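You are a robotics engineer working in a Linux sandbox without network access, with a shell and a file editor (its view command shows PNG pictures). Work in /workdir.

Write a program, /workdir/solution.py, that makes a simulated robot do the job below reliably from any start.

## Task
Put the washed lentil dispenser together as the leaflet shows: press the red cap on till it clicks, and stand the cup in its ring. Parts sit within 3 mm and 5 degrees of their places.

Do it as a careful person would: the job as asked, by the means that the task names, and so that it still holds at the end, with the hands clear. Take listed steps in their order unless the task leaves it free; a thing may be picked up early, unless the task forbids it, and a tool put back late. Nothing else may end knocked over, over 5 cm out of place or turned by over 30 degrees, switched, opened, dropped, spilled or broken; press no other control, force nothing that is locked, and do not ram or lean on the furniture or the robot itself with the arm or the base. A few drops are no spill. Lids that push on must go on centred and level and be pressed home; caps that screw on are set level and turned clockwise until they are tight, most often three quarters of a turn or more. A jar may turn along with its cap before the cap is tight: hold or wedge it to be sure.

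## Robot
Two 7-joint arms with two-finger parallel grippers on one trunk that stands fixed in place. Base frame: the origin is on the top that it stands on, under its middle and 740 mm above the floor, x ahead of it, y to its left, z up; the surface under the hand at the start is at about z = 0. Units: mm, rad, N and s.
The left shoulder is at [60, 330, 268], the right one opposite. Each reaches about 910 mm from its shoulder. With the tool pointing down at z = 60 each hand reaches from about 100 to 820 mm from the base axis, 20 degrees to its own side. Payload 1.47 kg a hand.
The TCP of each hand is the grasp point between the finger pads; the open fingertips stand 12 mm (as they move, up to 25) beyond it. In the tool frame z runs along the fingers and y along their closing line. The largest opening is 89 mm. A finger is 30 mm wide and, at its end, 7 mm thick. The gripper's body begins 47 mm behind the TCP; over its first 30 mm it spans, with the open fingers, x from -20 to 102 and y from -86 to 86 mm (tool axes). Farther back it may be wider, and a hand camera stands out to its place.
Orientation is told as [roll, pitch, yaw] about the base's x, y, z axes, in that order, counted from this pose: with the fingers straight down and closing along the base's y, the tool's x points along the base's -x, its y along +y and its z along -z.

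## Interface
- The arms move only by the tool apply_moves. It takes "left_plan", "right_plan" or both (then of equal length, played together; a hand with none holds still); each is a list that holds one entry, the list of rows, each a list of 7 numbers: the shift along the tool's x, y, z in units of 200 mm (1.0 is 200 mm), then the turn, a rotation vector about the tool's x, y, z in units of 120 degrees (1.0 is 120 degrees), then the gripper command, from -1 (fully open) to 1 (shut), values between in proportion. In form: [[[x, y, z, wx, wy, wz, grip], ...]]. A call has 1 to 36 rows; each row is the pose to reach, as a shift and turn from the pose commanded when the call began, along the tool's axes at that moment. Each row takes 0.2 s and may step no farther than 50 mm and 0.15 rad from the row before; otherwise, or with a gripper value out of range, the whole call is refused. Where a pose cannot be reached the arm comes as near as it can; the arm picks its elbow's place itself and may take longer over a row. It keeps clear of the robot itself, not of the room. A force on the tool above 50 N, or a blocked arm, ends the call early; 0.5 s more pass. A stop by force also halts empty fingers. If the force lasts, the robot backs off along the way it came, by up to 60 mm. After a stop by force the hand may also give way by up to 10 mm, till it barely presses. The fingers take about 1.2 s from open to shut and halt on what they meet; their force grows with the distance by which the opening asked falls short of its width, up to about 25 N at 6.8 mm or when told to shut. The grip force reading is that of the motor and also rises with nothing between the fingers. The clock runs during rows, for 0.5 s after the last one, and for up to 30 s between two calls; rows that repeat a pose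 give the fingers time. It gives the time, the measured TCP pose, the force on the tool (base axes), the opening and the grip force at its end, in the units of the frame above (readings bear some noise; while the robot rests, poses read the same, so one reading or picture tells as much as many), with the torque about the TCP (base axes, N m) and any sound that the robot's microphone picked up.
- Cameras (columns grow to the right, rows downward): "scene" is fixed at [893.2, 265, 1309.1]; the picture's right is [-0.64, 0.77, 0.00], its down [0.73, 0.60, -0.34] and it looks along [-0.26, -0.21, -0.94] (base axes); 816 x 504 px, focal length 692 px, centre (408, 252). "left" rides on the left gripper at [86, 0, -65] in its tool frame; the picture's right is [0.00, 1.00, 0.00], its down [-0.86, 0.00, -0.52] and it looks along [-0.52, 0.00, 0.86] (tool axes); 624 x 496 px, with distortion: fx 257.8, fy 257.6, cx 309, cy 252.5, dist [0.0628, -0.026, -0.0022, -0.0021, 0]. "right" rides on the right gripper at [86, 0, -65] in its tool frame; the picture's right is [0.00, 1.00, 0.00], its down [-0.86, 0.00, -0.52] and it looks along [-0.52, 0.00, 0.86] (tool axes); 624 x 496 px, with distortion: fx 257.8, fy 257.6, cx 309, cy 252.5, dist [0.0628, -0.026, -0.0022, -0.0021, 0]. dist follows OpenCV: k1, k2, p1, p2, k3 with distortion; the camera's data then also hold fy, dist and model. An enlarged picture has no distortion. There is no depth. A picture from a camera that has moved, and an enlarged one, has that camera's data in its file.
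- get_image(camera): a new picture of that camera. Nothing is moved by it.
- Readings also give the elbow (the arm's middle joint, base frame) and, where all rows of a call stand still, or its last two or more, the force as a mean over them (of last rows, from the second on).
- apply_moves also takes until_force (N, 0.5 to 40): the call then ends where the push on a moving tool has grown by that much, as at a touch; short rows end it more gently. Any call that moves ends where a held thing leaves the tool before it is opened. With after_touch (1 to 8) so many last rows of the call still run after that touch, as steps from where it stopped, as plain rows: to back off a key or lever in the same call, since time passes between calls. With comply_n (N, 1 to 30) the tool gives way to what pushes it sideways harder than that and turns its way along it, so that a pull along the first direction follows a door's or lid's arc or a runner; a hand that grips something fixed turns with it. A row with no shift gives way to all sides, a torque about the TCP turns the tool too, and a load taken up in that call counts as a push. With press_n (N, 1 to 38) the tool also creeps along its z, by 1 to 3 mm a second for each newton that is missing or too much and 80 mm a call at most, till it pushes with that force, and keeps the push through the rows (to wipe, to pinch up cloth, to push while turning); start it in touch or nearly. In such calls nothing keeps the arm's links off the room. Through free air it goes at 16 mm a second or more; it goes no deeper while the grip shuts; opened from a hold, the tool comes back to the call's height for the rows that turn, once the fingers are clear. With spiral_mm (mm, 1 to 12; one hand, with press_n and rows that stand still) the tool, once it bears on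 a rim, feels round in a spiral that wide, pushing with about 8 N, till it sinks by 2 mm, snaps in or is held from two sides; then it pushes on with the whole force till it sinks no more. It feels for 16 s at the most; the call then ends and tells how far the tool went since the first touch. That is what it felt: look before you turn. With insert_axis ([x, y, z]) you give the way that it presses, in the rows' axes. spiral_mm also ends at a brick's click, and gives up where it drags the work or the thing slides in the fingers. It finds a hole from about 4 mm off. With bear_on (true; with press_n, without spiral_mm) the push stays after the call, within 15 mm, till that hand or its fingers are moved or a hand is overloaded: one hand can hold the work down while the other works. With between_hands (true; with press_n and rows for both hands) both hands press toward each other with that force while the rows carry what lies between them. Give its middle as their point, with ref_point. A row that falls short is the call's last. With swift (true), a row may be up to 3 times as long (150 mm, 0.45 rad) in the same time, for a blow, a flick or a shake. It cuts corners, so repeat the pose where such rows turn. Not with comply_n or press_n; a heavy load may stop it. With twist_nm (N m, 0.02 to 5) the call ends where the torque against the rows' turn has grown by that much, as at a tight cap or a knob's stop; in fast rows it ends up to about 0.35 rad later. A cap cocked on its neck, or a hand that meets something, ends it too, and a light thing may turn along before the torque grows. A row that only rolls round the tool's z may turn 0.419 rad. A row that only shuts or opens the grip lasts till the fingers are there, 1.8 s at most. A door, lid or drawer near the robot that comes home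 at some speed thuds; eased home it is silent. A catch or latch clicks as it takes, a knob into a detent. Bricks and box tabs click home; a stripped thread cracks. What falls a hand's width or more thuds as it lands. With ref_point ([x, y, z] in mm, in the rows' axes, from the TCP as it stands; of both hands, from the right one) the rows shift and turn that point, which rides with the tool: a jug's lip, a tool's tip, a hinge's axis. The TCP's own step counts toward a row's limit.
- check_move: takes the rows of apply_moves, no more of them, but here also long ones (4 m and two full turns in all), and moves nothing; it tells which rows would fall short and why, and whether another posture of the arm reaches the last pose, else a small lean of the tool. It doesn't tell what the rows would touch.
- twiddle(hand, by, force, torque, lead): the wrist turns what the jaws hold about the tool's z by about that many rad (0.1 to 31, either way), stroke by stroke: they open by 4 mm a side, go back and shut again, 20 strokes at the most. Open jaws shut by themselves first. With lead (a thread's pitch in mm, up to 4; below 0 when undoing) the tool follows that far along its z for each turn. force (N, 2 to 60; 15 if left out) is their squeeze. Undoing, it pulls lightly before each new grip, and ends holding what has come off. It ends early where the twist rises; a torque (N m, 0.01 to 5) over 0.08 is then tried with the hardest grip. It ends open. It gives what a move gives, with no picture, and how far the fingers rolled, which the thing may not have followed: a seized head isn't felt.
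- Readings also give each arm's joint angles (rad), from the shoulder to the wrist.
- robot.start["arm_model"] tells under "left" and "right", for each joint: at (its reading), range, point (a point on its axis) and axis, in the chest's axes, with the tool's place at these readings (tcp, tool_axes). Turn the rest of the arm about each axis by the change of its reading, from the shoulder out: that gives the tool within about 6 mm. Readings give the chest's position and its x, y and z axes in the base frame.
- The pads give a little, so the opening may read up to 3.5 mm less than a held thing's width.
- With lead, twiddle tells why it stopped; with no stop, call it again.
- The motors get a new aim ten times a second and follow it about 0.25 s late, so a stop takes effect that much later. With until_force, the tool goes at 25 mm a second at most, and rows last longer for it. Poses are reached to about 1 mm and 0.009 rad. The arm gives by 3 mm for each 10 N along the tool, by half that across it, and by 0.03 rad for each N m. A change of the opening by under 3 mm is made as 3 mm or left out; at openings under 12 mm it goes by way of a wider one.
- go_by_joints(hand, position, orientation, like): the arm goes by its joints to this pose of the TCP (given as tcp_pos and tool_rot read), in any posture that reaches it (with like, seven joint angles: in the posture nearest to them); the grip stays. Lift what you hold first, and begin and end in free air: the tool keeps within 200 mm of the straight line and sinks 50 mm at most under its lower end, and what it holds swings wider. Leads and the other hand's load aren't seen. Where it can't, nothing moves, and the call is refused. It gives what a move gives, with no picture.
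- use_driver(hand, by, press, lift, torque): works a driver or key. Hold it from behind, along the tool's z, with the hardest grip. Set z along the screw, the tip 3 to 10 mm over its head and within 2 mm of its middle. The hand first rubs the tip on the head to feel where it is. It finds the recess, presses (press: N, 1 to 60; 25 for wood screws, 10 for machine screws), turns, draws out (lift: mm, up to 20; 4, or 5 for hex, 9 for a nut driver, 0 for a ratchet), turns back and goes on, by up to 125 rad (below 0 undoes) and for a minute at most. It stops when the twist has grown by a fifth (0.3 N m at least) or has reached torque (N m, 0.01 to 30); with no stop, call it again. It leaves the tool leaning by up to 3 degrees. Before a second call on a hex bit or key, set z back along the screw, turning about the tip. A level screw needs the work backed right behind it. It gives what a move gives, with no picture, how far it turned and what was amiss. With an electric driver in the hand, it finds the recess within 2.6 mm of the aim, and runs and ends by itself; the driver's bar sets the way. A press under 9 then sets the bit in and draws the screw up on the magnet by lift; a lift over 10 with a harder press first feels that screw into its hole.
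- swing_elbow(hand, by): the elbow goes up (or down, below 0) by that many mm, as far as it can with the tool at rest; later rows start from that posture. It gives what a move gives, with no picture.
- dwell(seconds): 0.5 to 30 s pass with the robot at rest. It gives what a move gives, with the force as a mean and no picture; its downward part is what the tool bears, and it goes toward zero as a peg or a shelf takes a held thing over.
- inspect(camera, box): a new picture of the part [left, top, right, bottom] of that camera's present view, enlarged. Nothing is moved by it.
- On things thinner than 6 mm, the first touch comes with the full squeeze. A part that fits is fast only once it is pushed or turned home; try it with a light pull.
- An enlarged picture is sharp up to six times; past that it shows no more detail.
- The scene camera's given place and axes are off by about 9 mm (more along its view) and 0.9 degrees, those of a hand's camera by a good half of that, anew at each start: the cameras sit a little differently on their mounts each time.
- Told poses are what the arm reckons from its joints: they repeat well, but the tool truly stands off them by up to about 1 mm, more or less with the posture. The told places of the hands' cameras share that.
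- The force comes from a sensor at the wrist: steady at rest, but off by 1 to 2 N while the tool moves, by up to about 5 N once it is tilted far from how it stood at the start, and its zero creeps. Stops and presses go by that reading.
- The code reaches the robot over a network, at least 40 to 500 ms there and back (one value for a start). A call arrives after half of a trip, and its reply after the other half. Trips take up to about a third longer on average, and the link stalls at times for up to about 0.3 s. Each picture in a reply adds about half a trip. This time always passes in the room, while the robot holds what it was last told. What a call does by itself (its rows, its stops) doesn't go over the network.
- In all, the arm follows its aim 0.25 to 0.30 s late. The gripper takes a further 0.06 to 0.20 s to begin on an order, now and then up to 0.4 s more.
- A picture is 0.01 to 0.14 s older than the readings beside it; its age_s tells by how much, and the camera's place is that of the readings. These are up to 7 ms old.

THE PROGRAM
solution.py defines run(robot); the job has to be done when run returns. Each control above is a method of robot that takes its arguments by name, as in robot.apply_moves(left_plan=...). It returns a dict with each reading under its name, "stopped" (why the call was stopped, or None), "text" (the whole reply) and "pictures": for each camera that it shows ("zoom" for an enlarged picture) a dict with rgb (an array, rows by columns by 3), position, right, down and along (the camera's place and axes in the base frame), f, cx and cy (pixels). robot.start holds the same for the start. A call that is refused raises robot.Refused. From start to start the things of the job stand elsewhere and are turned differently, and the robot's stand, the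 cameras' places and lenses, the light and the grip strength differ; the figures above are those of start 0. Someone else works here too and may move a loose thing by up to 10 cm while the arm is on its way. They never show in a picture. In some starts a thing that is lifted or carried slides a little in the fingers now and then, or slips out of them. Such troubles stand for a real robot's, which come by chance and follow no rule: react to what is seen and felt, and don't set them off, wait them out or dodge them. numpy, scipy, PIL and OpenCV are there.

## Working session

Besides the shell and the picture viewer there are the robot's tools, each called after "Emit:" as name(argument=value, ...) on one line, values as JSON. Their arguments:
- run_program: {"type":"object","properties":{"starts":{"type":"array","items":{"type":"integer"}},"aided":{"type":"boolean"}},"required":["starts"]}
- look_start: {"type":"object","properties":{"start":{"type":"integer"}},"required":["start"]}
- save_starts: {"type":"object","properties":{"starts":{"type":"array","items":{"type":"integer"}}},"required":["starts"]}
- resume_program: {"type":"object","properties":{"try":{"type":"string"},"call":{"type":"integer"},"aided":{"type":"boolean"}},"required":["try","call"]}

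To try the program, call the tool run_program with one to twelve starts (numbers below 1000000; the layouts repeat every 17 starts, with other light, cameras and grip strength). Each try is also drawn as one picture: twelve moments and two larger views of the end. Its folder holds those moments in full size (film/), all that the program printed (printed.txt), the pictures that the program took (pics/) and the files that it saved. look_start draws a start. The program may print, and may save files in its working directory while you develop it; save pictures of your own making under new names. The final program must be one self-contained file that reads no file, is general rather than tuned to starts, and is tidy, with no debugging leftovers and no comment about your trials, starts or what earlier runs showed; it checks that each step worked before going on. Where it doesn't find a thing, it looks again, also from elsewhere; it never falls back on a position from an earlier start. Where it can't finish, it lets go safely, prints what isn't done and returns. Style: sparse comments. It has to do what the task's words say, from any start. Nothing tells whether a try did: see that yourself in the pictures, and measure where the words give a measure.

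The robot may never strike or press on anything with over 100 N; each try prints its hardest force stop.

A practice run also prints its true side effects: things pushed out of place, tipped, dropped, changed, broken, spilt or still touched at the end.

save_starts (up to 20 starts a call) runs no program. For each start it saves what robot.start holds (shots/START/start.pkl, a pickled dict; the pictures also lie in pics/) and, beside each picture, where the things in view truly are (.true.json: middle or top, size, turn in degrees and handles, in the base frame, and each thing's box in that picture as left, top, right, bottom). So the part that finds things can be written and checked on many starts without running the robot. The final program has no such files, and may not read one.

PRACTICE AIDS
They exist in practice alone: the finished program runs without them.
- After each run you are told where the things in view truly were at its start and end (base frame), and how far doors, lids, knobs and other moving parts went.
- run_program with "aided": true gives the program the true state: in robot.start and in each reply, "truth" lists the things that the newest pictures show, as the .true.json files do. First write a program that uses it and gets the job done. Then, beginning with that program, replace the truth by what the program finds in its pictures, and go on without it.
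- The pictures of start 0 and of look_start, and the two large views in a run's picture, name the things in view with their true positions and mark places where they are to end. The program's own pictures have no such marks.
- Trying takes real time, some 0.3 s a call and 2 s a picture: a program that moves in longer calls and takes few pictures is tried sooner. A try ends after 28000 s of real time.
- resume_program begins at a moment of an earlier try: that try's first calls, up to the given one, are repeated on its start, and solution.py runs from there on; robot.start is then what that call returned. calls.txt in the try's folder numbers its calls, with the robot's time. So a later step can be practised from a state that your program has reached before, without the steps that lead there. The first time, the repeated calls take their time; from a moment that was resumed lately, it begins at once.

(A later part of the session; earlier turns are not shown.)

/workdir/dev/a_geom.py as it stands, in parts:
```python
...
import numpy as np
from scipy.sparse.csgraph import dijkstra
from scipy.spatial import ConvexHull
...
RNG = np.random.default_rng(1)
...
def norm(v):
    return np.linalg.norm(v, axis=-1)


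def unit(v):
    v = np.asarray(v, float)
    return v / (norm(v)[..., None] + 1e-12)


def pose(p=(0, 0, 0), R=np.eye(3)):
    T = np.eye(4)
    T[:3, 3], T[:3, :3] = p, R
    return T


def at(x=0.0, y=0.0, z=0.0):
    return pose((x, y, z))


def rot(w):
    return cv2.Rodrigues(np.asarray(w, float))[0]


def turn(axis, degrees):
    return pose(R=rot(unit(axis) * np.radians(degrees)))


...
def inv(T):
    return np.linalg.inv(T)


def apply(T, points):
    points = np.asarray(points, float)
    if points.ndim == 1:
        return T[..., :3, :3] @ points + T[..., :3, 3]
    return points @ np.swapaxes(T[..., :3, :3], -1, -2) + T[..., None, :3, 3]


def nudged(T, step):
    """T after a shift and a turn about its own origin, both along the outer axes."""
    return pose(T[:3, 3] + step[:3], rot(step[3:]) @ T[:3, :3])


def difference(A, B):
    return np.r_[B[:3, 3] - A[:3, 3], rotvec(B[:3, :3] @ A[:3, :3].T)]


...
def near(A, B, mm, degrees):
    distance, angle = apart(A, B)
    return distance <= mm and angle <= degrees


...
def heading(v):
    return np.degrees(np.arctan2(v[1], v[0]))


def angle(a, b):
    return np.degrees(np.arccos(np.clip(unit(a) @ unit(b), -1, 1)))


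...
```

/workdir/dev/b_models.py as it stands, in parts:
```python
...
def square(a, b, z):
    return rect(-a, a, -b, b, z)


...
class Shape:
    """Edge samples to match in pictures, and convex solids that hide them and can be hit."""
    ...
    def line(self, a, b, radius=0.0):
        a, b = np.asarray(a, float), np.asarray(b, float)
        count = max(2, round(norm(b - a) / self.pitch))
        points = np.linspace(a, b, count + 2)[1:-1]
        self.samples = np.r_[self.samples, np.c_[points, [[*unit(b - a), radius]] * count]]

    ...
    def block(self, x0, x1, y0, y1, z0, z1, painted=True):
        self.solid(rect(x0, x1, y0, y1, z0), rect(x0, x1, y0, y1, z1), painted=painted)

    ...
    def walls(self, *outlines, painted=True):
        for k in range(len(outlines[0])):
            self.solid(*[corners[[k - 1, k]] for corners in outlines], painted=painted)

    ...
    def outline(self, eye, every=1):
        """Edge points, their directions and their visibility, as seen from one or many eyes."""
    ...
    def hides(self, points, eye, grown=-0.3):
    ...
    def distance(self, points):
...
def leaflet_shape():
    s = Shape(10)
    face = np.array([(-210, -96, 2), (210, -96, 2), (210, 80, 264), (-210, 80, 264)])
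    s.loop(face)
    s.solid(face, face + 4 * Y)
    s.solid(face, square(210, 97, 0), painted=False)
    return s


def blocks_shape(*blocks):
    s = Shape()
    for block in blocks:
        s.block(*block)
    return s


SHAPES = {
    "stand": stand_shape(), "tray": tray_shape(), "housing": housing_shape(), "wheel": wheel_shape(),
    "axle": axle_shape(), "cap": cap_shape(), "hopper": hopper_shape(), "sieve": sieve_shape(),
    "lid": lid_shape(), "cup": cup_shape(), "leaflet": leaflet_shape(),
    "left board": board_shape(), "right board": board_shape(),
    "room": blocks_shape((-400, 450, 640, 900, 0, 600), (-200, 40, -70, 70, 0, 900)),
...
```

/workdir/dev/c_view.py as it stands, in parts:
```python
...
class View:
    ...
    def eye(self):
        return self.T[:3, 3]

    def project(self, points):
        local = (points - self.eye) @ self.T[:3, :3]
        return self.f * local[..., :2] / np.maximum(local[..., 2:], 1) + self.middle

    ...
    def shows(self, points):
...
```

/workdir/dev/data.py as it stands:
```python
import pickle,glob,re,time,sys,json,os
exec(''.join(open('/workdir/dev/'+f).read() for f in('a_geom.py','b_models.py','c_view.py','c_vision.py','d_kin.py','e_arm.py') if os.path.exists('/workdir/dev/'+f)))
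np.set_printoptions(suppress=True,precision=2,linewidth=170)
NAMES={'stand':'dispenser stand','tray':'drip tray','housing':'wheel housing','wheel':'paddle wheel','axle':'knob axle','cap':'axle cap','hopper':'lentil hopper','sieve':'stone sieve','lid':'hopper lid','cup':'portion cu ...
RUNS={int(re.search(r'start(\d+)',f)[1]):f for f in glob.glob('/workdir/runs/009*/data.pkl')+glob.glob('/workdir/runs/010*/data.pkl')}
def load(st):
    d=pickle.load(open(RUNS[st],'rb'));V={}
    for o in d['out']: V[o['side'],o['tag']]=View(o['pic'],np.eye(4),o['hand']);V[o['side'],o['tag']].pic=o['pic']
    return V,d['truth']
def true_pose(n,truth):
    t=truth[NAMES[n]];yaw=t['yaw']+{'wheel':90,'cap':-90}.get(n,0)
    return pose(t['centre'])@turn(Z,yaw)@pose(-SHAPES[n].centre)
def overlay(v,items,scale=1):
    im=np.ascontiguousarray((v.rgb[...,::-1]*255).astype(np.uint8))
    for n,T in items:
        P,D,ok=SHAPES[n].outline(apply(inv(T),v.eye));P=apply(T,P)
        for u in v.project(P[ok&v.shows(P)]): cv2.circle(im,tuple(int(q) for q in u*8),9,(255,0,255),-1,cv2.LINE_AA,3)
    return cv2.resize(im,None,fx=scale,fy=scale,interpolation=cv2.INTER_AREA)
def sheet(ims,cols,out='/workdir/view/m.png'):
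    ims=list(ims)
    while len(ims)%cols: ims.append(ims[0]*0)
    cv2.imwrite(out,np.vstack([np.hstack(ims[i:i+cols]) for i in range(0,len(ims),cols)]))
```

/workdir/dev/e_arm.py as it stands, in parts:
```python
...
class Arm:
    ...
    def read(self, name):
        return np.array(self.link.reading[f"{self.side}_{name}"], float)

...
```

View /workdir/view/m.png

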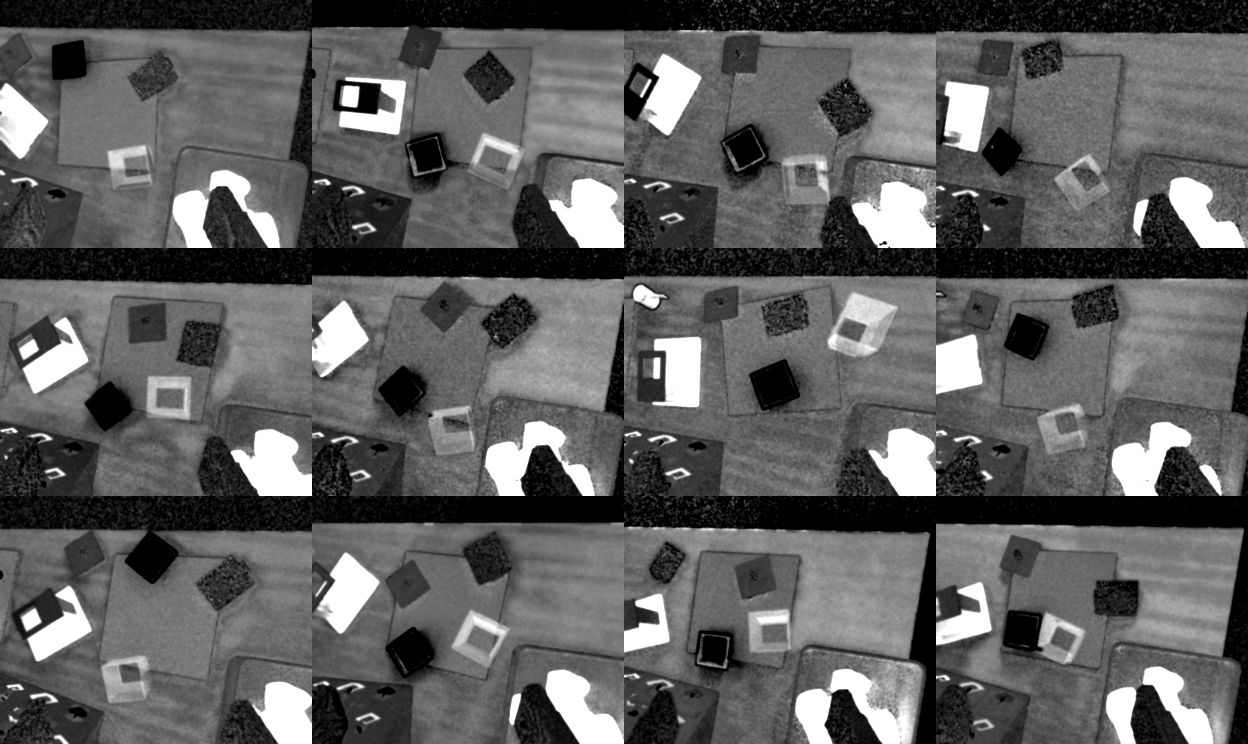

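```bash
cd /workdir/dev; cat > c_vision.py <<'E'

    def edges(self, points, along, reach):
        """The three clearest edges across each point: offsets in mm, weights, and the way an offset is measured."""
        pixels, scale = self.project(points), self.scale(points)
        tangent = self.project(points + 0.1 * along) - pixels
        usable = norm(tangent) > 0.02 * scale
        tangent = unit(tangent)
        normal = tangent[:, ::-1] * (1, -1)
        stride = max(0.6, np.median(scale) * reach / 40)
        count = int(reach * np.median(scale) / stride) + 3
        steps = stride * np.arange(-count, count + 1)
        profile = 0
        for slide in np.linspace(-1, 1, 5) * np.clip(np.median(scale), 1.5, 5):
            spots = np.float32(pixels[:, None] + normal[:, None] * steps[:, None] + tangent[:, None] * slide)
            profile = profile + cv2.remap(self.smooth, spots, None, cv2.INTER_LINEAR, borderMode=cv2.BORDER_REPLICATE)
        slope = norm(profile[:, 2:] - profile[:, :-2]) / 10
        before, here, after = slope[:, :-2], slope[:, 1:-1], slope[:, 2:]
        peaks = np.where((here > before) & (here >= after), here, 0)
        offsets = steps[2:-2] + 0.5 * stride * (before - after) / np.minimum(before - 2 * here + after, -1e-9)
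        peaks = np.clip(peaks - 1.5 * np.percentile(slope, 30, axis=1, keepdims=True) - 0.001, 0, None)
        weights = peaks / (peaks + 0.006) * usable[:, None]
        best = np.argsort(-weights / (1 + (steps[2:-2] / steps[-1]) ** 2), axis=1)[:, :3]
        lean = (normal * (pixels - self.middle)).sum(1) / self.f
        return (np.take_along_axis(offsets, best, 1) / scale[:, None], np.take_along_axis(weights, best, 1),
                np.c_[normal, -lean] @ self.T[:3, :3].T)

    def edge_maps(self, point, radius, step):
        """Edge strength round a point for each of eight directions, spread by the search step."""
        scale = self.scale(point)
        shrink = min(1.0, 3 / (step * scale))
        middle, half = self.project(point), 1.2 * radius * scale
        low = np.clip(middle - half, 0, self.size - 12).astype(int)
        high = np.clip(middle + half, low + 12, self.size).astype(int)
        crop = self.smooth[low[1]:high[1], low[0]:high[0]]
        crop = cv2.resize(crop, None, fx=shrink, fy=shrink, interpolation=cv2.INTER_AREA)
        gx, gy = (cv2.Sobel(crop, -1, k, 1 - k) / 8 for k in (1, 0))
        xx, yy, xy = (cv2.blur((a * b).sum(-1), (3, 3)) for a, b in ((gx, gx), (gy, gy), (gx, gy)))
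        strength, direction = np.sqrt(np.hypot(xx - yy, 2 * xy)), np.arctan2(2 * xy, xx - yy) / 2
        strength = strength / (strength + 0.012)
        maps = []
        for k in range(8):
            fitting = np.float32(strength * np.cos(direction - k * np.pi / 8) ** 16)
            fitting = np.clip(fitting - 0.7 * cv2.GaussianBlur(fitting, (0, 0), 5), 0, None)
            maps.append(cv2.GaussianBlur(cv2.dilate(fitting, np.ones((3, 3))), (0, 0), 0.4 * step * scale * shrink))
        return np.array(maps), low, shrink

    def paint(self, colour):
        """How much each pixel looks like the colour, against the picture's mean as the table's shade."""
        logs = np.log(cv2.GaussianBlur(self.rgb, (0, 0), 1.2) + 0.02)
        red, blue, light = logs[..., 0] - logs[..., 1], logs[..., 2] - logs[..., 1], logs[..., 1]
        light = light - np.median(light[light > np.percentile(light, 25)])
        teal = np.float32(-0.85 * red - 0.52 * blue)
        plain = ramp(np.abs(red), 0.3, 0.2) * ramp(np.abs(blue + 0.08), 0.27, 0.17)
        if colour == "clear":
            coarse = cv2.resize(teal, None, fx=0.125, fy=0.125, interpolation=cv2.INTER_AREA)
            teal = teal - cv2.resize(median_filter(coarse, 21), tuple(self.size))
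            return ramp(teal, 0.01, 0.04) * ramp(teal, 0.22, 0.15) * ramp(light, -0.7, -0.4)
        return {
            "green": ramp(red, -0.12, -0.25) * ramp(blue, 0.15, 0.05),
            "blue": ramp(blue, 0.1, 0.25) * ramp(red, 0, -0.1),
            "orange": ramp(red, 0.35, 0.48) * ramp(blue + 0.5 * red, -0.05, -0.2),
            "red": ramp(red, 0.45, 0.65) * ramp(blue + 0.5 * red, -0.05, 0.1),
            "black": plain * ramp(light, -0.5, -0.85),
            "white": plain * ramp(light, -0.1, 0.25) * ramp(red - blue, 0.02, 0.08),
            "grey": ramp(red - blue, 0.25, 0.15) * ramp(red, -0.25, -0.15) * ramp(light, -0.7, -0.4),
        }[colour]


def ramp(value, low, high):
    return np.clip((value - low) / (high - low), 0, 1)


def lookup(image, pixels):
    columns, rows = np.moveaxis(np.clip(pixels + 0.5, 0, np.array(image.shape[::-1]) - 1).astype(int), -1, 0)
    return image[rows, columns]


# ---------------------------------------------------------------- finding things

Match = namedtuple("Match", "T quality seen information")


def edge_rows(name, T, views, covers, reach):
    """Edges near the model's visible ones, and how a small move of the model shifts it across them."""
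    rows, shape = [], SHAPES[name]
    for view in views:
        points, along, visible = shape.outline(apply(inv(T), view.eye))
        points, along = apply(T, points), along @ T[:3, :3].T
        visible &= view.shows(points)
        for other, place in covers.items():
            if other != name:
                visible &= ~SHAPES[other].hides(apply(inv(place), points), apply(inv(place), view.eye), 0.3)
        if visible.sum() > 5:
            points = points[visible]
            offsets, weights, across = view.edges(points, along[visible], reach)
            rows.append((offsets, weights, np.c_[across, np.cross(points - T[:3, 3], across)], 1 / view.scale(points)))
    return [np.concatenate(column) for column in zip(*rows)]


def fit(name, guess, views, covers, mm=3.0, degrees=4.0, axes=np.eye(3)):
    """The pose near the guess at which the model's edges lie best on those in the views."""
    spread = np.r_[np.ones(3) * mm, np.radians(np.ones(3) * degrees)]
    frame = np.kron(np.eye(2), axes)
    prior = frame @ np.diag(spread ** -2) @ frame.T
    wide = np.clip(1.5 * spread[:3].max() + spread[3:].max() * SHAPES[name].radius, 2.5, 25)
    T = guess
    for reach, starts in ((wide, 30), (max(2.5, wide / 3), 12), (2.0, 1)):
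        rows = edge_rows(name, T, views, covers, reach)
        if not rows:
            return Match(guess, 0.0, 0, prior)
        offsets, weights, J, pixel = rows
        home, trust = difference(T, guess), np.minimum(1, 0.5 / pixel)
        steps = (RNG.normal(size=(starts, 6)) * spread * 0.7 * reach / wide) @ frame.T
        steps[0] = 0
        for width in np.geomspace(reach / 4, max(0.3, reach / 12), 8):
            misses = offsets - (steps @ J.T)[..., None]
            likely = weights * np.exp(-0.5 * (misses / np.maximum(width, 0.7 * pixel)[:, None]) ** 2)
            shares = likely / (likely.sum(-1, keepdims=True) + 0.15) * weights * trust[:, None]
            information = (J.T * shares.sum(-1)[:, None]) @ J
            pull = (shares * misses).sum(-1) @ J + (home - steps) @ prior
            steps = steps + np.linalg.solve(information + prior, pull[..., None])[..., 0]
        support = likely.max(-1) @ trust
        best = np.argmax(0.3 * support - 0.5 * (((steps - home) @ prior) * (steps - home)).sum(1))
        T = nudged(T, steps[best])
    return Match(T, support[best] / trust.sum(), len(J) / len(SHAPES[name].samples), information[best])


def sweep(name, poses, spot, span, views, count=5):
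    """The best few of these poses, each tried at all places round the spot."""
    shape = SHAPES[name]
    step = np.clip(shape.radius / 20, 1.2, 7)
    grid = np.arange(-span, span + step / 2, step)
    shifts = np.array([(x, y, 0) for x, y in product(grid, grid) if np.hypot(x, y) <= span])
    poses = at(*spot[:2]) @ poses
    middle = apply(poses, shape.centre).mean(0)
    scores = np.zeros((len(poses), len(shifts)), np.float32)
    for view in views:
        maps, corner, shrink = view.edge_maps(middle, shape.radius + span, step)
        points, along, visible = shape.outline(apply(inv(poses), view.eye), len(shape.samples) // 130 + 1)
        points, along = apply(poses, points), along @ np.swapaxes(poses[:, :3, :3], 1, 2)
        pixels = view.project(points)
        tangent = view.project(points + 0.1 * along) - pixels
        bins = np.round(np.arctan2(tangent[..., 0], -tangent[..., 1]) * 8 / np.pi).astype(int) % 8
        moves = np.round((view.project(middle + shifts) - view.project(middle)) * shrink).astype(int)
        rim = np.abs(moves).max() + 1
        maps = np.pad(maps, ((0, 0), (2 * rim, 2 * rim), (2 * rim, 2 * rim)))
        _, height, width = maps.shape
        cells = np.clip((pixels - corner + 0.5) * shrink + 2 * rim, rim, (width - rim, height - rim)).astype(int)
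        index = (bins * height + cells[..., 1]) * width + cells[..., 0]
        for k in range(len(poses)):
            scores[k] += maps.ravel()[index[k, visible[k], None] + moves @ (1, width)].mean(0)
    found = []
    for k in np.argsort(-scores.max(1))[:60]:
        T = pose(shifts[scores[k].argmax()]) @ poses[k]
        if len(found) < count and not any(near(T, other, 3 * step, 14) for other in found):
            found.append(T)
    return found


def resting_poses(name, upset=False):
    """Poses round the origin in which the thing can lie, level or tipped on a board's edge."""
    shape, kind = SHAPES[name], KINDS[name]
    attitudes = kind.upset if upset else kind.usual
    yaw_step = np.clip(350 / shape.radius, 2, 12)
    poses = []
    for attitude in attitudes:
        yaws = np.arange(0, 360 if upset else 360 / kind.folds, yaw_step)
        for tip in [np.eye(4)] + [turn(rot(Z * k * np.pi / 2) @ X, kind.tip) for k in range(4 if kind.tip else 0)]:
            T = tip @ attitude @ pose(-shape.centre)
            T = at(z=kind.lift - apply(T, shape.corners)[:, 2].min()) @ T
            poses += [turn(Z, yaw) @ T for yaw in yaws]
    return np.array(poses)


def colour_spots(name, views, places, count=3):
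    """Free places on the table where the wide views show a patch of the thing's colour and size."""
    shape, kind = SHAPES[name], KINDS[name]
    spots = np.stack(np.meshgrid(np.arange(60, 780, 4.0), np.arange(-760, 700, 4.0), [kind.height]), -1)[:, :, 0]
    total, seen = np.zeros((2, *spots.shape[:2]), np.float32)
    for view in views:
        shown = view.shows(spots)
        total += lookup(view.paint(kind.colour), view.project(spots)) * shown
        seen += shown
    patch = total / np.maximum(seen, 1)
    for other, place in places.items():
        if other != name and other in KINDS and "board" not in other:
            patch[SHAPES[other].distance(apply(inv(place), spots)) < 6] = 0
    size = kind.patch / 8
    patch = cv2.GaussianBlur(patch, (0, 0), 0.6 * size) - 0.9 * cv2.GaussianBlur(patch, (0, 0), 1.6 * size)
    found = []
    while len(found) < count and patch.max() > 0.05:
        found.append(spots.reshape(-1, 3)[patch.argmax()])
        patch[norm(spots - found[-1]) < 0.8 * kind.patch + 15] = 0
    return found
E
sed -i 's/^from scipy.sparse.csgraph/from scipy.ndimage import median_filter\nfrom scipy.sparse.csgraph/' a_geom.py
python - <<'E'
s=open('b_models.py').read()
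s=s.replace('''def blocks_shape''','''def basket_shape():
    s = Shape(8)
    for (a, b), k in product(((110, 145), (104, 139)), (-1, 1)):
        s.line((k * a, -115, 89), (k * a, 115, 89))
        s.line((-80, k * b, 89), (80, k * b, 89))
    s.walls(*[square(a, b, z) for a, b in ((110, 145), (104, 139)) for z in (0, 90)])
    s.block(-104, 104, -139, 139, 0, 85, painted=False)
    return s


def blocks_shape''').replace('"leaflet": leaflet_shape(),','"leaflet": leaflet_shape(), "basket": basket_shape(),')
s+='''
# Colour, width and height of the coloured patch; usual and upset attitudes; yaw symmetry; tip; height of the foot.
Kind = namedtuple("Kind", "colour patch height usual upset folds tip lift")
LEVEL, OVER = np.eye(4), turn(X, 180)
KINDS = {
    "stand": Kind("green", 170, 13, [LEVEL], [], 1, 0, 0),
    "tray": Kind("black", 90, 14, [LEVEL], [turn(X, 186)], 1, 6, 6),
    "housing": Kind("white", 65, 70, [LEVEL], [OVER, turn(X, 90), turn(Y, 90)], 2, 8, 6),
    "wheel": Kind("orange", 45, 38, [turn(X, a) for a in range(-30, 60, 15)], [turn(Y, 90)], 2, 0, 8),
    "axle": Kind("black", 30, 30, [LEVEL, turn(Y, -14)], [turn(Y, 90)], 1, 0, 6),
    "cap": Kind("red", 20, 18, [LEVEL], [turn(Y, 90), turn(Y, -90)], 1, 0, 6),
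    "hopper": Kind("clear", 85, 55, [LEVEL], [OVER, turn(X, 90), turn(Y, 90)], 2, 11, 4),
    "sieve": Kind("orange", 85, 22, [LEVEL], [OVER], 2, 8, 5),
    "lid": Kind("white", 90, 15, [LEVEL], [turn(X, 155), turn(X + Y, 160)], 4, 8, 5),
    "cup": Kind("blue", 55, 35, [LEVEL], [OVER, turn(Y, 90), turn(Y, -90), turn(X, -90), turn(X, 40)], 1, 15, 5),
    "left board": Kind("grey", 270, 9, [LEVEL], [], 2, 0, 0),
    "right board": Kind("grey", 270, 9, [LEVEL], [], 2, 0, 0),
    "leaflet": Kind("white", 300, 130, [LEVEL], [], 1, 0, 0),
    "basket": Kind("green", 130, 60, [LEVEL], [], 2, 0, 0),
}
'''
open('b_models.py','w').write(s)
E
cat > t_cal.py <<'E'
from data import *
from scipy.optimize import least_squares
def solve_mount(views,matches):
    roots=[np.linalg.cholesky(inv(inv(m.information+np.eye(6)*1e-3)+np.diag([.1]*3+[2e-6]*3))).T for m in matches]
    seen=[inv(v.T)@m.T for v,m in zip(views,matches)]
    def res(x):
        C=nudged(np.eye(4),x[:6]);S=nudged(matches[0].T,x[6:])
        return np.concatenate([r@difference(v.told@C@s,S) for v,s,r in zip(views,seen,roots)]+[x[:6]/[4,4,8,.01,.01,.01]])
    r=least_squares(res,np.zeros(12),x_scale=[1,1,1,.003,.003,.003]*2)
    return nudged(np.eye(4),r.x[:6]),nudged(matches[0].T,r.x[6:]),r
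out={}
for st in sorted(RUNS):
    V,tr=load(st);T0=true_pose('stand',tr)
    for side in('left','right'):
        t=time.time();vs=[V[side,'cal%d'%k] for k in range(4)];T=T0
        ms=[fit('stand',T,[v],{},7,1.5) for v in vs];C,T,r=solve_mount(vs,ms);q0=[m.quality for m in ms]
        for v in vs: v.T=v.told@C
        ms=[fit('stand',T,[v],{},3,1) for v in vs];C,T,r=solve_mount(vs,ms)
        e=difference(T0,T);print(st,side,np.array(q0),r.x[:3].round(1),np.degrees(r.x[3:6]),'err',e[:3].round(1),np.degrees(e[3:]),'cost %.1f'%r.cost,'%.1fs'%(time.time()-t));out[st,side]=C
pickle.dump(out,open('cal.pkl','wb'))
E
python t_cal.py
```

```text
0 left [0.6  0.69 0.59 0.72] [ 1.  -0.2  9.8] [-0.47  0.07  0.15] err [ 0.3  0.1 -0.1] [ 0.11  0.12 -0.54] cost 11.9 0.8s
0 right [0.67 0.6  0.56 0.6 ] [-1.   3.  -1.1] [ 0.22  0.11 -0.35] err [-0.4 -0.4 -0.7] [-0.03  0.15 -0.42] cost 4.6 0.6s
1 left [0.6  0.59 0.62 0.71] [-3.1  0.5  0.7] [ 0.1  -0.07 -0.59] err [-0.2 -0.3 -0.5] [0.15 0.02 0.34] cost 3.6 1.0s
1 right [0.72 0.57 0.6  0.66] [ 0.9  2.9 -4.5] [-0.4   0.25 -0.25] err [-0.3 -1.6 -1.4] [-0.04  0.07  0.29] cost 13.1 0.6s
3 left [0.65 0.59 0.56 0.71] [ 0.3  2.7 -3.5] [ 1.16  0.04 -0.17] err [ 0.5  1.7 -1.7] [-0.04  0.08  0.48] cost 8.3 0.7s
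3 right [0.68 0.63 0.54 0.58] [ 3.6  4.5 -1.1] [-0.31 -0.17 -0.04] err [ 0.1  0.6 -1.1] [-0.07  0.06  0.41] cost 7.7 0.7s
4 left [0.62 0.46 0.51 0.6 ] [-0.6  0.8 -9.9] [-0.04 -0.07 -0.21] err [-0.2 -1.5 -1.3] [ 0.01  0.32 -0.63] cost 11.6 0.9s
4 right [0.62 0.63 0.67 0.58] [ 7.3 -1.2  2. ] [-0.01 -0.01  0.42] err [-1.3 -0.8 -1.4] [ 0.04  0.28 -0.4 ] cost 10.2 0.7s
5 left [0.63 0.57 0.6  0.64] [-3.4 -2.7  1.1] [ 0.48 -0.28  0.06] err [ 0.3  0.2 -0.1] [-0.06  0.1   0.32] cost 7.2 0.7s
5 right [0.6  0.6  0.62 0.56] [-0.5 -0.2 -3.5] [ 0.04  0.18 -0.03] err [ 0.2  0.2 -1.4] [-0.04  0.12  0.35] cost 3.2 0.8s
7 left [0.67 0.58 0.61 0.6 ] [-3.   0.4 -3.3] [-0.04  0.07  0.59] err [ 0.8 -1.3 -0.6] [-0.14 -0.1  -0.11] cost 5.0 0.7s
7 right [0.63 0.71 0.58 0.7 ] [ 1.6  1.  -6.9] [ 0.07  0.75 -0.37] err [-0.7 -1.5 -1.2] [-0.17 -0.04  0.09] cost 8.8 0.7s
8 left [0.59 0.53 0.63 0.58] [ 2.8  3.  -6.8] [-0.44 -0.24  0.53] err [-0.6 -1.1  0.7] [-0.13  0.15  0.24] cost 4.9 0.7s
8 right [0.63 0.63 0.63 0.73] [ 1.1 -0.3  5.2] [-0.1   0.02 -0.41] err [-0.4 -0.4 -0.6] [0.02 0.14 0.34] cost 1.8 0.8s
9 left [0.67 0.63 0.64 0.66] [-0.9  0.2 -6.1] [-0.12  0.13 -0.37] err [-1.3  0.2  1.7] [ 0.04  0.23 -0.31] cost 8.6 0.7s
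9 right [0.61 0.68 0.6  0.64] [-0.9 -2.   5.9] [-0.32 -0.13  0.54] err [ 0.2  0.8 -1.1] [ 0.1   0.18 -0.35] cost 5.1 0.8s
10 left [0.58 0.57 0.63 0.63] [ 0.9 -1.9  1.2] [-0.05  0.03 -0.4 ] err [ 0.7 -1.4 -0.8] [ 0.03  0.09 -0.58] cost 11.2 0.5s
10 right [0.63 0.65 0.55 0.68] [-3.7 -0.6  5.2] [-0.   -0.09  0.15] err [ 0.8 -0.4 -0.7] [ 0.09  0.01 -0.54] cost 4.1 0.5s
11 left [0.6  0.49 0.57 0.57] [-5.   3.7 -2.2] [0.03 0.1  0.48] err [ 0.9  0.1 -0.5] [-0.36 -0.04 -0.05] cost 6.3 0.8s
11 right [0.64 0.67 0.57 0.64] [-5.  -2.6  2.3] [ 0.56 -0.4  -0.23] err [ 0.2 -0.7 -0.9] [-0.23 -0.08  0.26] cost 4.1 0.8s
12 left [0.55 0.51 0.53 0.57] [ 1.8 -4.9 -5.4] [-0.07  0.08 -0.23] err [-0.5  0.1 -0.4] [0.09 0.37 0.19] cost 10.9 0.7s
12 right [0.59 0.66 0.61 0.62] [3.3 2.7 3. ] [-0.41  0.1   0.27] err [-0.1  1.  -1.3] [0.02 0.12 0.34] cost 6.1 0.6s
13 left [0.64 0.52 0.57 0.67] [4.7 1.  6. ] [-0.01 -0.08  0.06] err [-0.4 -1.1 -0.2] [-0.06  0.08 -0.42] cost 2.7 0.7s
13 right [0.56 0.51 0.47 0.51] [ -2.3  -2.1 -13.5] [-0.3   0.51 -0.16] err [-1.  -1.6 -0.7] [-0.35  0.16 -0.  ] cost 15.7 1.1s
16 left [0.6  0.54 0.53 0.67] [2.3 3.1 4.5] [0.24 0.21 0.45] err [-1.7 -1.2  0.6] [-0.37  0.12  0.14] cost 10.3 0.8s
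16 right [0.65 0.61 0.48 0.54] [ 5.6  0.7 -3.7] [-0.23  0.11 -0.19] err [-1.3  0.3 -1.3] [-0.23  0.1  -0.2 ] cost 4.3 0.8s
```

```bash
cd /workdir/dev; cat > t_find.py <<'E'
from data import *
cal=pickle.load(open('cal.pkl','rb'))
SYM={'housing':(Z,2),'wheel':None,'hopper':(Z,2),'sieve':(Z,2),'lid':(Z,4),'left board':(Z,2),'right board':(Z,2),'basket':(Z,2)}
def err(n,T,tr):
    if NAMES[n] not in tr: return ''
    t=tr[NAMES[n]];c=apply(T,SHAPES[n].centre);yaw=heading(T[:3,0])-t['yaw']-{'wheel':90,'cap':-90}.get(n,0);f=KINDS[n].folds;yaw=(yaw+180/f)%(360/f)-180/f
    tl=angle(T[:3,2],Z)-t['tilt'] if n not in('wheel','axle','cap') else 0
    d=c-t['centre'];d[2]*=n!='left board'
    return (norm(d),yaw,tl)
res={};bad=[]
only=sys.argv[1].split(',') if len(sys.argv)>1 and sys.argv[1]!='all' else None
for st in sorted(RUNS) if len(sys.argv)<3 else map(int,sys.argv[2:]):
    V,tr=load(st)
    for (s,_),v in V.items(): v.T=v.told@cal[st,s]
    places={'stand':true_pose('stand',tr)}
    for n in('leaflet','basket','sieve','wheel','cup','cap','tray','axle','lid','housing','hopper','left board','right board'):
        if only and n not in only: places[n]=true_pose(n,tr);continue
        t0=time.time();side='left' if tr[NAMES[n]]['centre'][1]>0 else 'right'
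        wide=[V[side,'wide0'],V[side,'wide1']] if n not in('leaflet','basket') else [V['right',n]]
        zoom=[V[side,NAMES[n]+'1']] if (side,NAMES[n]+'1') in V else []
        spots=colour_spots(n,wide,places);c=np.array(tr[NAMES[n]]['centre'])
        rank=[round(norm((s-c)[:2])) for s in spots]
        if not spots: print(st,n,'no spot');continue
        k=int(np.argmin(rank));span={'cup':42,'axle':42,'leaflet':100,'basket':70,'left board':70,'right board':70}.get(n,.3*KINDS[n].patch)
        views=wide+zoom
        ms=[fit(n,T,views,places,max(4,SHAPES[n].radius/25),6 if 'board' not in n and n not in('leaflet','basket') else(.2,.2,2)) for T in sweep(n,resting_poses(n),spots[k],span,views)]
        ms.sort(key=lambda m:-m.quality);m=ms[0];places[n]=m.T;e=err(n,m.T,tr)
        other=[x.quality for x in ms if not near(x.T,m.T,2,5)]
        res.setdefault(n,[]).append((m.quality,other[0] if other else 0,*e,k,rank[k],time.time()-t0))
        if e[0]>3.5 or abs(e[1])>3 or abs(e[2])>3 or k>0: print(st,n,'q %.2f'%m.quality,np.array(e),rank);bad.append(overlay(views[-1],[(n,m.T)],.5))
for n,r in res.items(): r=np.abs(r);print('%-12s'%n,'q',r[:,0].min().round(2),np.median(r[:,0]).round(2),'lead',(r[:,0]-r[:,1]).min().round(2),'med',np.median(r[:,2:],0),'max',r[:,6].max())
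if bad: sheet(bad[:20],5)
E
rm -f ../view/m.png; python t_find.py
```

```text
0 leaflet q 0.27 [ 42.89 179.36   0.01] [170, 124, 153]
0 basket q 0.46 [ 5.74 -0.12  0.07] [19, 103, 138]
0 housing q 0.31 [185.04  86.67  13.12] [190, 255, 167]
0 hopper q 0.38 [ 1.01 -0.12  0.75] [304, 312, 26]
1 leaflet no spot
1 basket q 0.44 [5.72 0.13 0.  ] [45, 80, 91]
1 tray q 0.40 [ 2.66 -0.03  3.43] [3, 460, 380]
1 housing q 0.16 [205.51  39.35   7.75] [222, 209, 269]
1 hopper q 0.16 [345.95 -14.08  10.16] [398, 331, 376]
3 leaflet q 0.86 [ 135.38 -179.6     0.01] [140, 257, 157]Traceback (most recent call last):
  File "/workdir/dev/t_find.py", line 18, in <module>
    t0=time.time();side='left' if tr[NAMES[n]]['centre'][1]>0 else 'right'
                                  ~~^^^^^^^^^^
KeyError: 'clothes basket'
```

```bash
cd /workdir/dev; cat > /tmp/a.py <<'E'
import sys;sys.path.insert(0,'/workdir/dev')
from data import *
ims=[]
g=lambda m:cv2.resize(np.repeat((m*255).astype(np.uint8)[...,None],3,2),None,fx=.5,fy=.5,interpolation=cv2.INTER_AREA)
for st in (0,1,5,13):
    V,tr=load(st)
    ims+=[overlay(V['left','wide0'],[],.5),g(V['left','wide0'].paint('white')),g(V['right','wide0'].paint('clear')),overlay(V['right','leaflet'],[('leaflet',true_pose('leaflet',tr))],.5),g(V['right','leaflet'].paint('white'))]
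sheet(ims,5)
E
rm -f ../view/m.png; python /tmp/a.py
```

```text
(no output)
```

View /workdir/view/m.png

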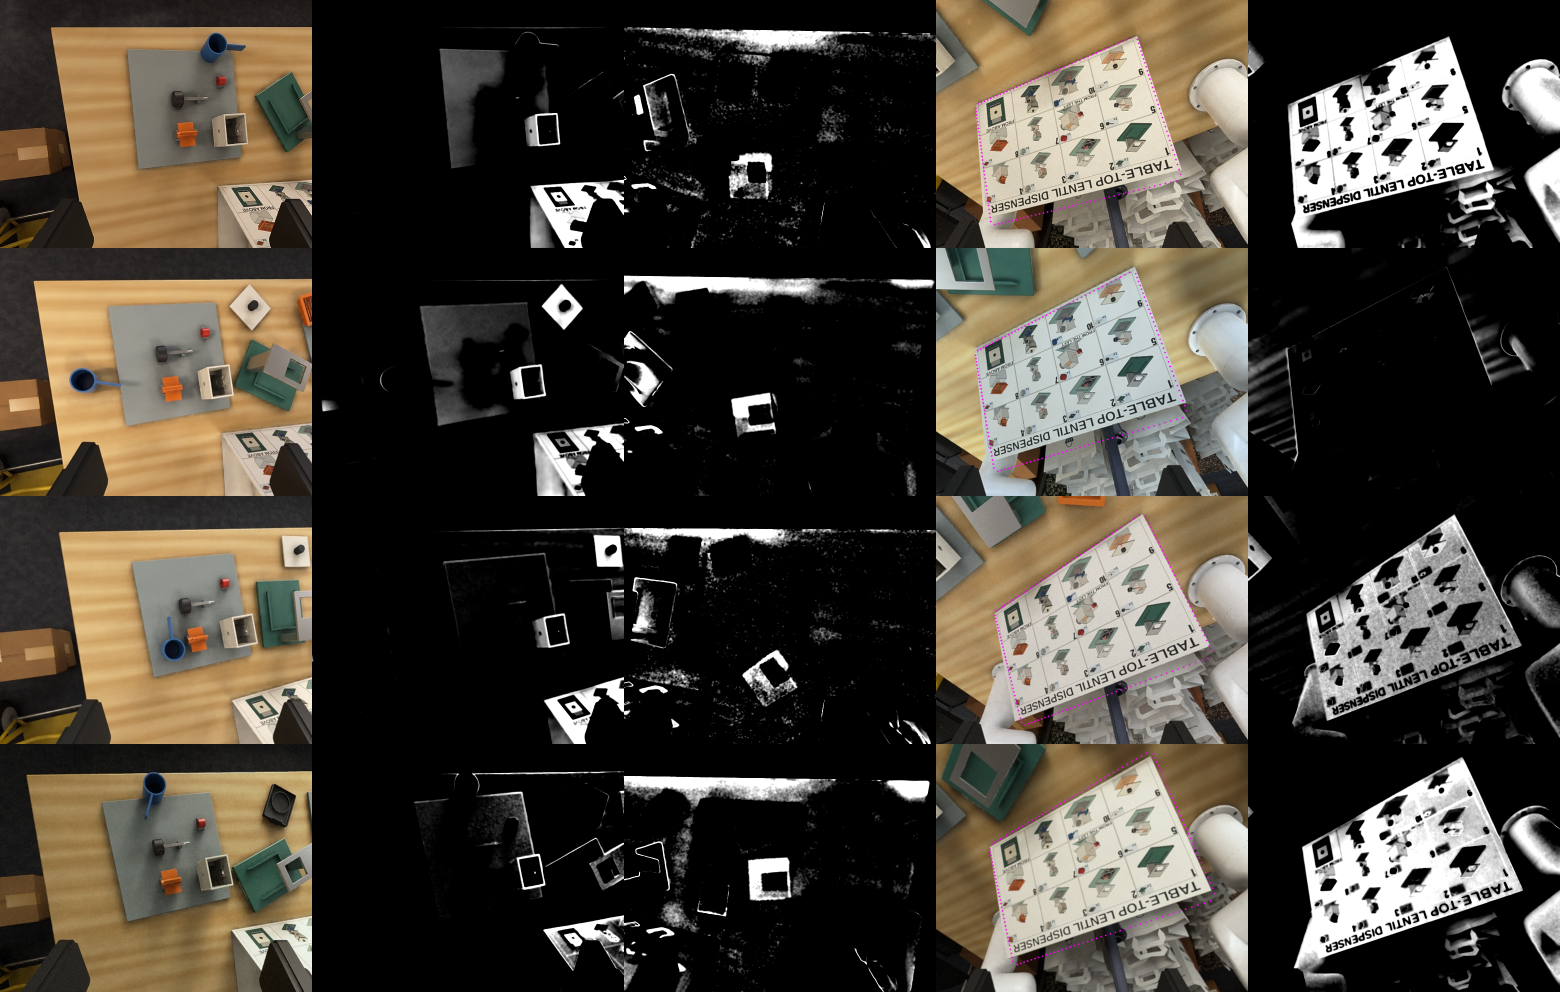

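```bash
cd /workdir/dev; python - <<'E'
s=open('b_models.py').read()
s=s.replace("(210, 80, 264), (-210, 80, 264)","(210, 46, 264), (-210, 46, 264)")
s=s.replace('"leaflet": Kind("white", 300, 130, [LEVEL], [], 1, 0, 0)','"leaflet": Kind("white", 300, 130, [turn(Z, 50)], [], 4.5, 0, 0)')
open('b_models.py','w').write(s)
s=open('c_vision.py').read()
a=s.index('    def paint');b=s.index('def ramp')
s=s[:a]+'''    def paint(self, colour):
        """How much each pixel looks like the colour; the table's wood sets the shade and the colour cast."""
        logs = np.log(cv2.GaussianBlur(self.rgb, (0, 0), 1.2) + 0.02)
        tones = np.stack([logs[..., 0] - logs[..., 1], logs[..., 2] - logs[..., 1], logs[..., 1]])
        wood = (np.abs(tones[0] - tones[1] - 0.65) < 0.3) & (tones[2] > np.median(tones[2]) - 0.3)
        cast = np.median(tones[:, wood if wood.mean() > 0.05 else ~wood], axis=1) - (0.22, -0.44, 0)
        red, blue, light = tones - np.clip(cast, (-0.08, -0.08, -3), 0.08)[:, None, None]
        plain = ramp(np.abs(red), 0.3, 0.2) * ramp(np.abs(blue + 0.08), 0.27, 0.17)
        if colour == "clear":
            teal = np.float32(-0.85 * red - 0.52 * blue - 0.04)
            ground = np.where((light > -0.8) & (np.abs(teal) < 0.12), teal, 0)
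            coarse = cv2.resize(ground, None, fx=0.125, fy=0.125, interpolation=cv2.INTER_AREA)
            teal = teal - cv2.resize(median_filter(coarse, 21), tuple(self.size))
            return ramp(teal, 0.015, 0.05) * ramp(teal, 0.22, 0.15) * ramp(light, -0.8, -0.5)
        if colour == "white":
            ground = cv2.morphologyEx(np.float32(light), cv2.MORPH_OPEN, np.ones((15, 15)))
            return plain * np.maximum(ramp(light, 0.05, 0.3), ramp(light - ground, 0.15, 0.4) * ramp(light, -0.4, -0.1))
        return {
            "green": ramp(red, -0.12, -0.25) * ramp(blue, 0.15, 0.05),
            "blue": ramp(blue, 0.1, 0.25) * ramp(red, 0, -0.1),
            "orange": ramp(red, 0.35, 0.48) * ramp(blue + 0.5 * red, -0.05, -0.2),
            "red": ramp(red, 0.45, 0.65) * ramp(blue + 0.5 * red, -0.05, 0.1),
            "black": plain * ramp(light, -0.6, -0.95),
            "grey": ramp(red - blue, 0.25, 0.15) * ramp(red, -0.25, -0.15) * ramp(light, -0.8, -0.5),
        }[colour]


'''+s[b:]
s=s.replace('''    for view in views:
        shown = view.shows(spots)
''','''    others = {other: place for other, place in places.items() if other in KINDS and other != name
              and "board" not in other and "board" not in name}
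    for view in views:
        shown = view.shows(spots)
        for other, place in others.items():
            outline = cv2.convexHull(np.int32(view.project(apply(place, SHAPES[other].corners)).clip(-5000, 5000)))
            shown &= lookup(cv2.fillConvexPoly(np.zeros(view.size[::-1]), outline, 1), view.project(spots)) == 0
''').replace('''    for other, place in places.items():
        if other != name and other in KINDS and "board" not in other:
            patch[SHAPES[other].distance(apply(inv(place), spots)) < 6] = 0
''','').replace("count=3):\n    \"\"\"Free","count=5):\n    \"\"\"Free").replace("patch.max() > 0.05","patch.max() > 0.02")
open('c_vision.py','w').write(s)
s=open('t_find.py').read()
s=s.replace("        if only and","        if NAMES[n] not in tr: continue\n        if only and")
s=s.replace("        rank=[","        if n in('leaflet','basket'): spots=[np.array([190,0,0] if n=='leaflet' else [305,-590,0])]\n        rank=[")
open('t_find.py','w').write(s)
E
rm -f ../view/m.png; python t_find.py
```

```text
0 leaflet q 0.51 [15.63 -0.06  0.26] [27]
0 basket q 0.46 [ 5.75 -0.12  0.07] [2]
1 leaflet q 0.67 [4.52 0.07 0.18] [26]
1 basket q 0.43 [6.75 0.06 0.02] [48]
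1 tray q 0.40 [ 2.53 -0.01  3.59] [3, 460, 380, 262, 227]
3 cup q 0.17 [  15.18 -103.19  -69.3 ] [19, 41, 284]
3 tray q 0.45 [2.94 1.22 3.59] [515, 6, 312, 432, 243]
3 housing q 0.33 [13.98 89.84  2.09] [31, 265, 40, 156, 238]
5 basket q 0.46 [5.31 0.17 0.01] [2]
5 tray q 0.43 [ 1.21 -0.43  4.12] [330, 467, 8, 330, 251]
5 housing q 0.32 [ 12.35 -89.96   5.38] [31, 42, 313, 46]
7 leaflet q 0.53 [10.29 -0.28  0.04] [46]
7 sieve q 0.73 [ 3.53 -0.17 -0.1 ] [6]
7 tray q 0.44 [ 4.05 -0.36  2.46] [4, 577, 294, 495, 236]
7 lid q 0.47 [3.75 0.17 0.86] [11, 310, 497, 381]
8 basket q 0.48 [7.4  0.22 0.03] [48]
8 tray q 0.44 [ 1.02 -0.01  0.53] [547, 6, 463, 352, 275]
8 housing q 0.63 [0.92 0.29 0.5 ] [302, 30, 38, 276, 399]
9 leaflet q 0.64 [5.89 0.29 0.23] [38]
9 tray q 0.45 [1.45 0.24 4.13] [464, 336, 7, 382, 259]
10 basket q 0.44 [ 5.08 -0.09  0.05] [48]
10 tray q 0.43 [1.73 0.06 3.28] [450, 5, 366, 285, 209]
11 leaflet q 0.48 [26.07 -4.23  0.13] [51]
11 housing q 0.41 [ 5.3  -0.38  6.19] [25, 195, 485, 45, 145]
12 leaflet q 0.54 [6.09 0.75 0.07] [51]
12 basket q 0.43 [6.27 0.16 0.03] [2]
12 tray q 0.40 [ 2.14 -0.35  2.02] [491, 9, 210, 407, 326]
13 basket q 0.44 [8.52 0.11 0.02] [48]
13 tray q 0.39 [2.54 1.57 4.83] [13, 183, 427, 345, 268]
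13 housing q 0.46 [ 7.75 -0.91 11.84] [31, 297, 332, 37, 237]
13 right board q 0.43 [58.36  0.17  0.02] [8, 328, 458]
16 leaflet q 0.64 [ 7.09 -1.23  0.12] [30]
16 basket q 0.50 [14.42  0.04  0.06] [48]
16 cup q 0.49 [ 3.83 -0.29  0.16] [25, 34]
leaflet      q 0.48 0.65 lead 0.01 med [ 4.52  0.28  0.07  0.   30.    0.2 ] max 51.0
basket       q 0.43 0.45 lead 0.11 med [ 6.51  0.12  0.03  0.   48.    0.2 ] max 48.0
sieve        q 0.56 0.66 lead 0.07 med [1.48 0.22 0.43 0.   6.   1.09] max 11.0
wheel        q 0.4 0.48 lead 0.04 med [1.39 0.22 0.   0.   1.   0.75] max 4.0
cup          q 0.17 0.5 lead 0.03 med [ 1.54  0.2   0.33  0.   25.    0.82] max 29.0
cap          q 0.4 0.46 lead 0.06 med [2.   0.7  0.   0.   2.   0.42] max 4.0
tray         q 0.37 0.43 lead 0.02 med [2.14 0.36 2.46 0.   6.   0.94] max 13.0
axle         q 0.46 0.52 lead 0.13 med [ 1.53  1.72  0.    0.   34.    0.82] max 36.0
lid          q 0.45 0.51 lead 0.0 med [ 1.5   0.24  0.56  0.   16.    0.79] max 20.0
housing      q 0.32 0.52 lead 0.0 med [ 2.55  0.29  1.6   0.   29.    0.82] max 32.0
hopper       q 0.29 0.38 lead 0.02 med [ 1.07  0.3   0.44  0.   27.    0.98] max 33.0
left board   q 0.25 0.46 lead 0.01 med [ 1.62  0.25  0.06  0.   26.    0.39] max 35.0
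right board  q 0.35 0.45 lead 0.02 med [ 2.06  0.2   0.08  0.   20.    0.39] max 46.0
```

```bash
cd /workdir/dev; cat > /tmp/a.py <<'E'
import sys;sys.path.insert(0,'/workdir/dev')
from data import *
cal=pickle.load(open('cal.pkl','rb'));ims=[]
for st,k in((5,1),(9,0),(13,1)):
    V,tr=load(st)
    for (s,_),v in V.items(): v.T=v.told@cal[st,s]
    v=V['right','drip tray%d'%k];T=fit('tray',true_pose('tray',tr),[v],{},2,.3).T
    v.rgb=np.clip(v.rgb*2.5,0,1);ims.append(overlay(v,[('tray',T)],1))
sheet(ims,3)
E
rm -f ../view/m.png; python /tmp/a.py
```

```text
(no output)
```

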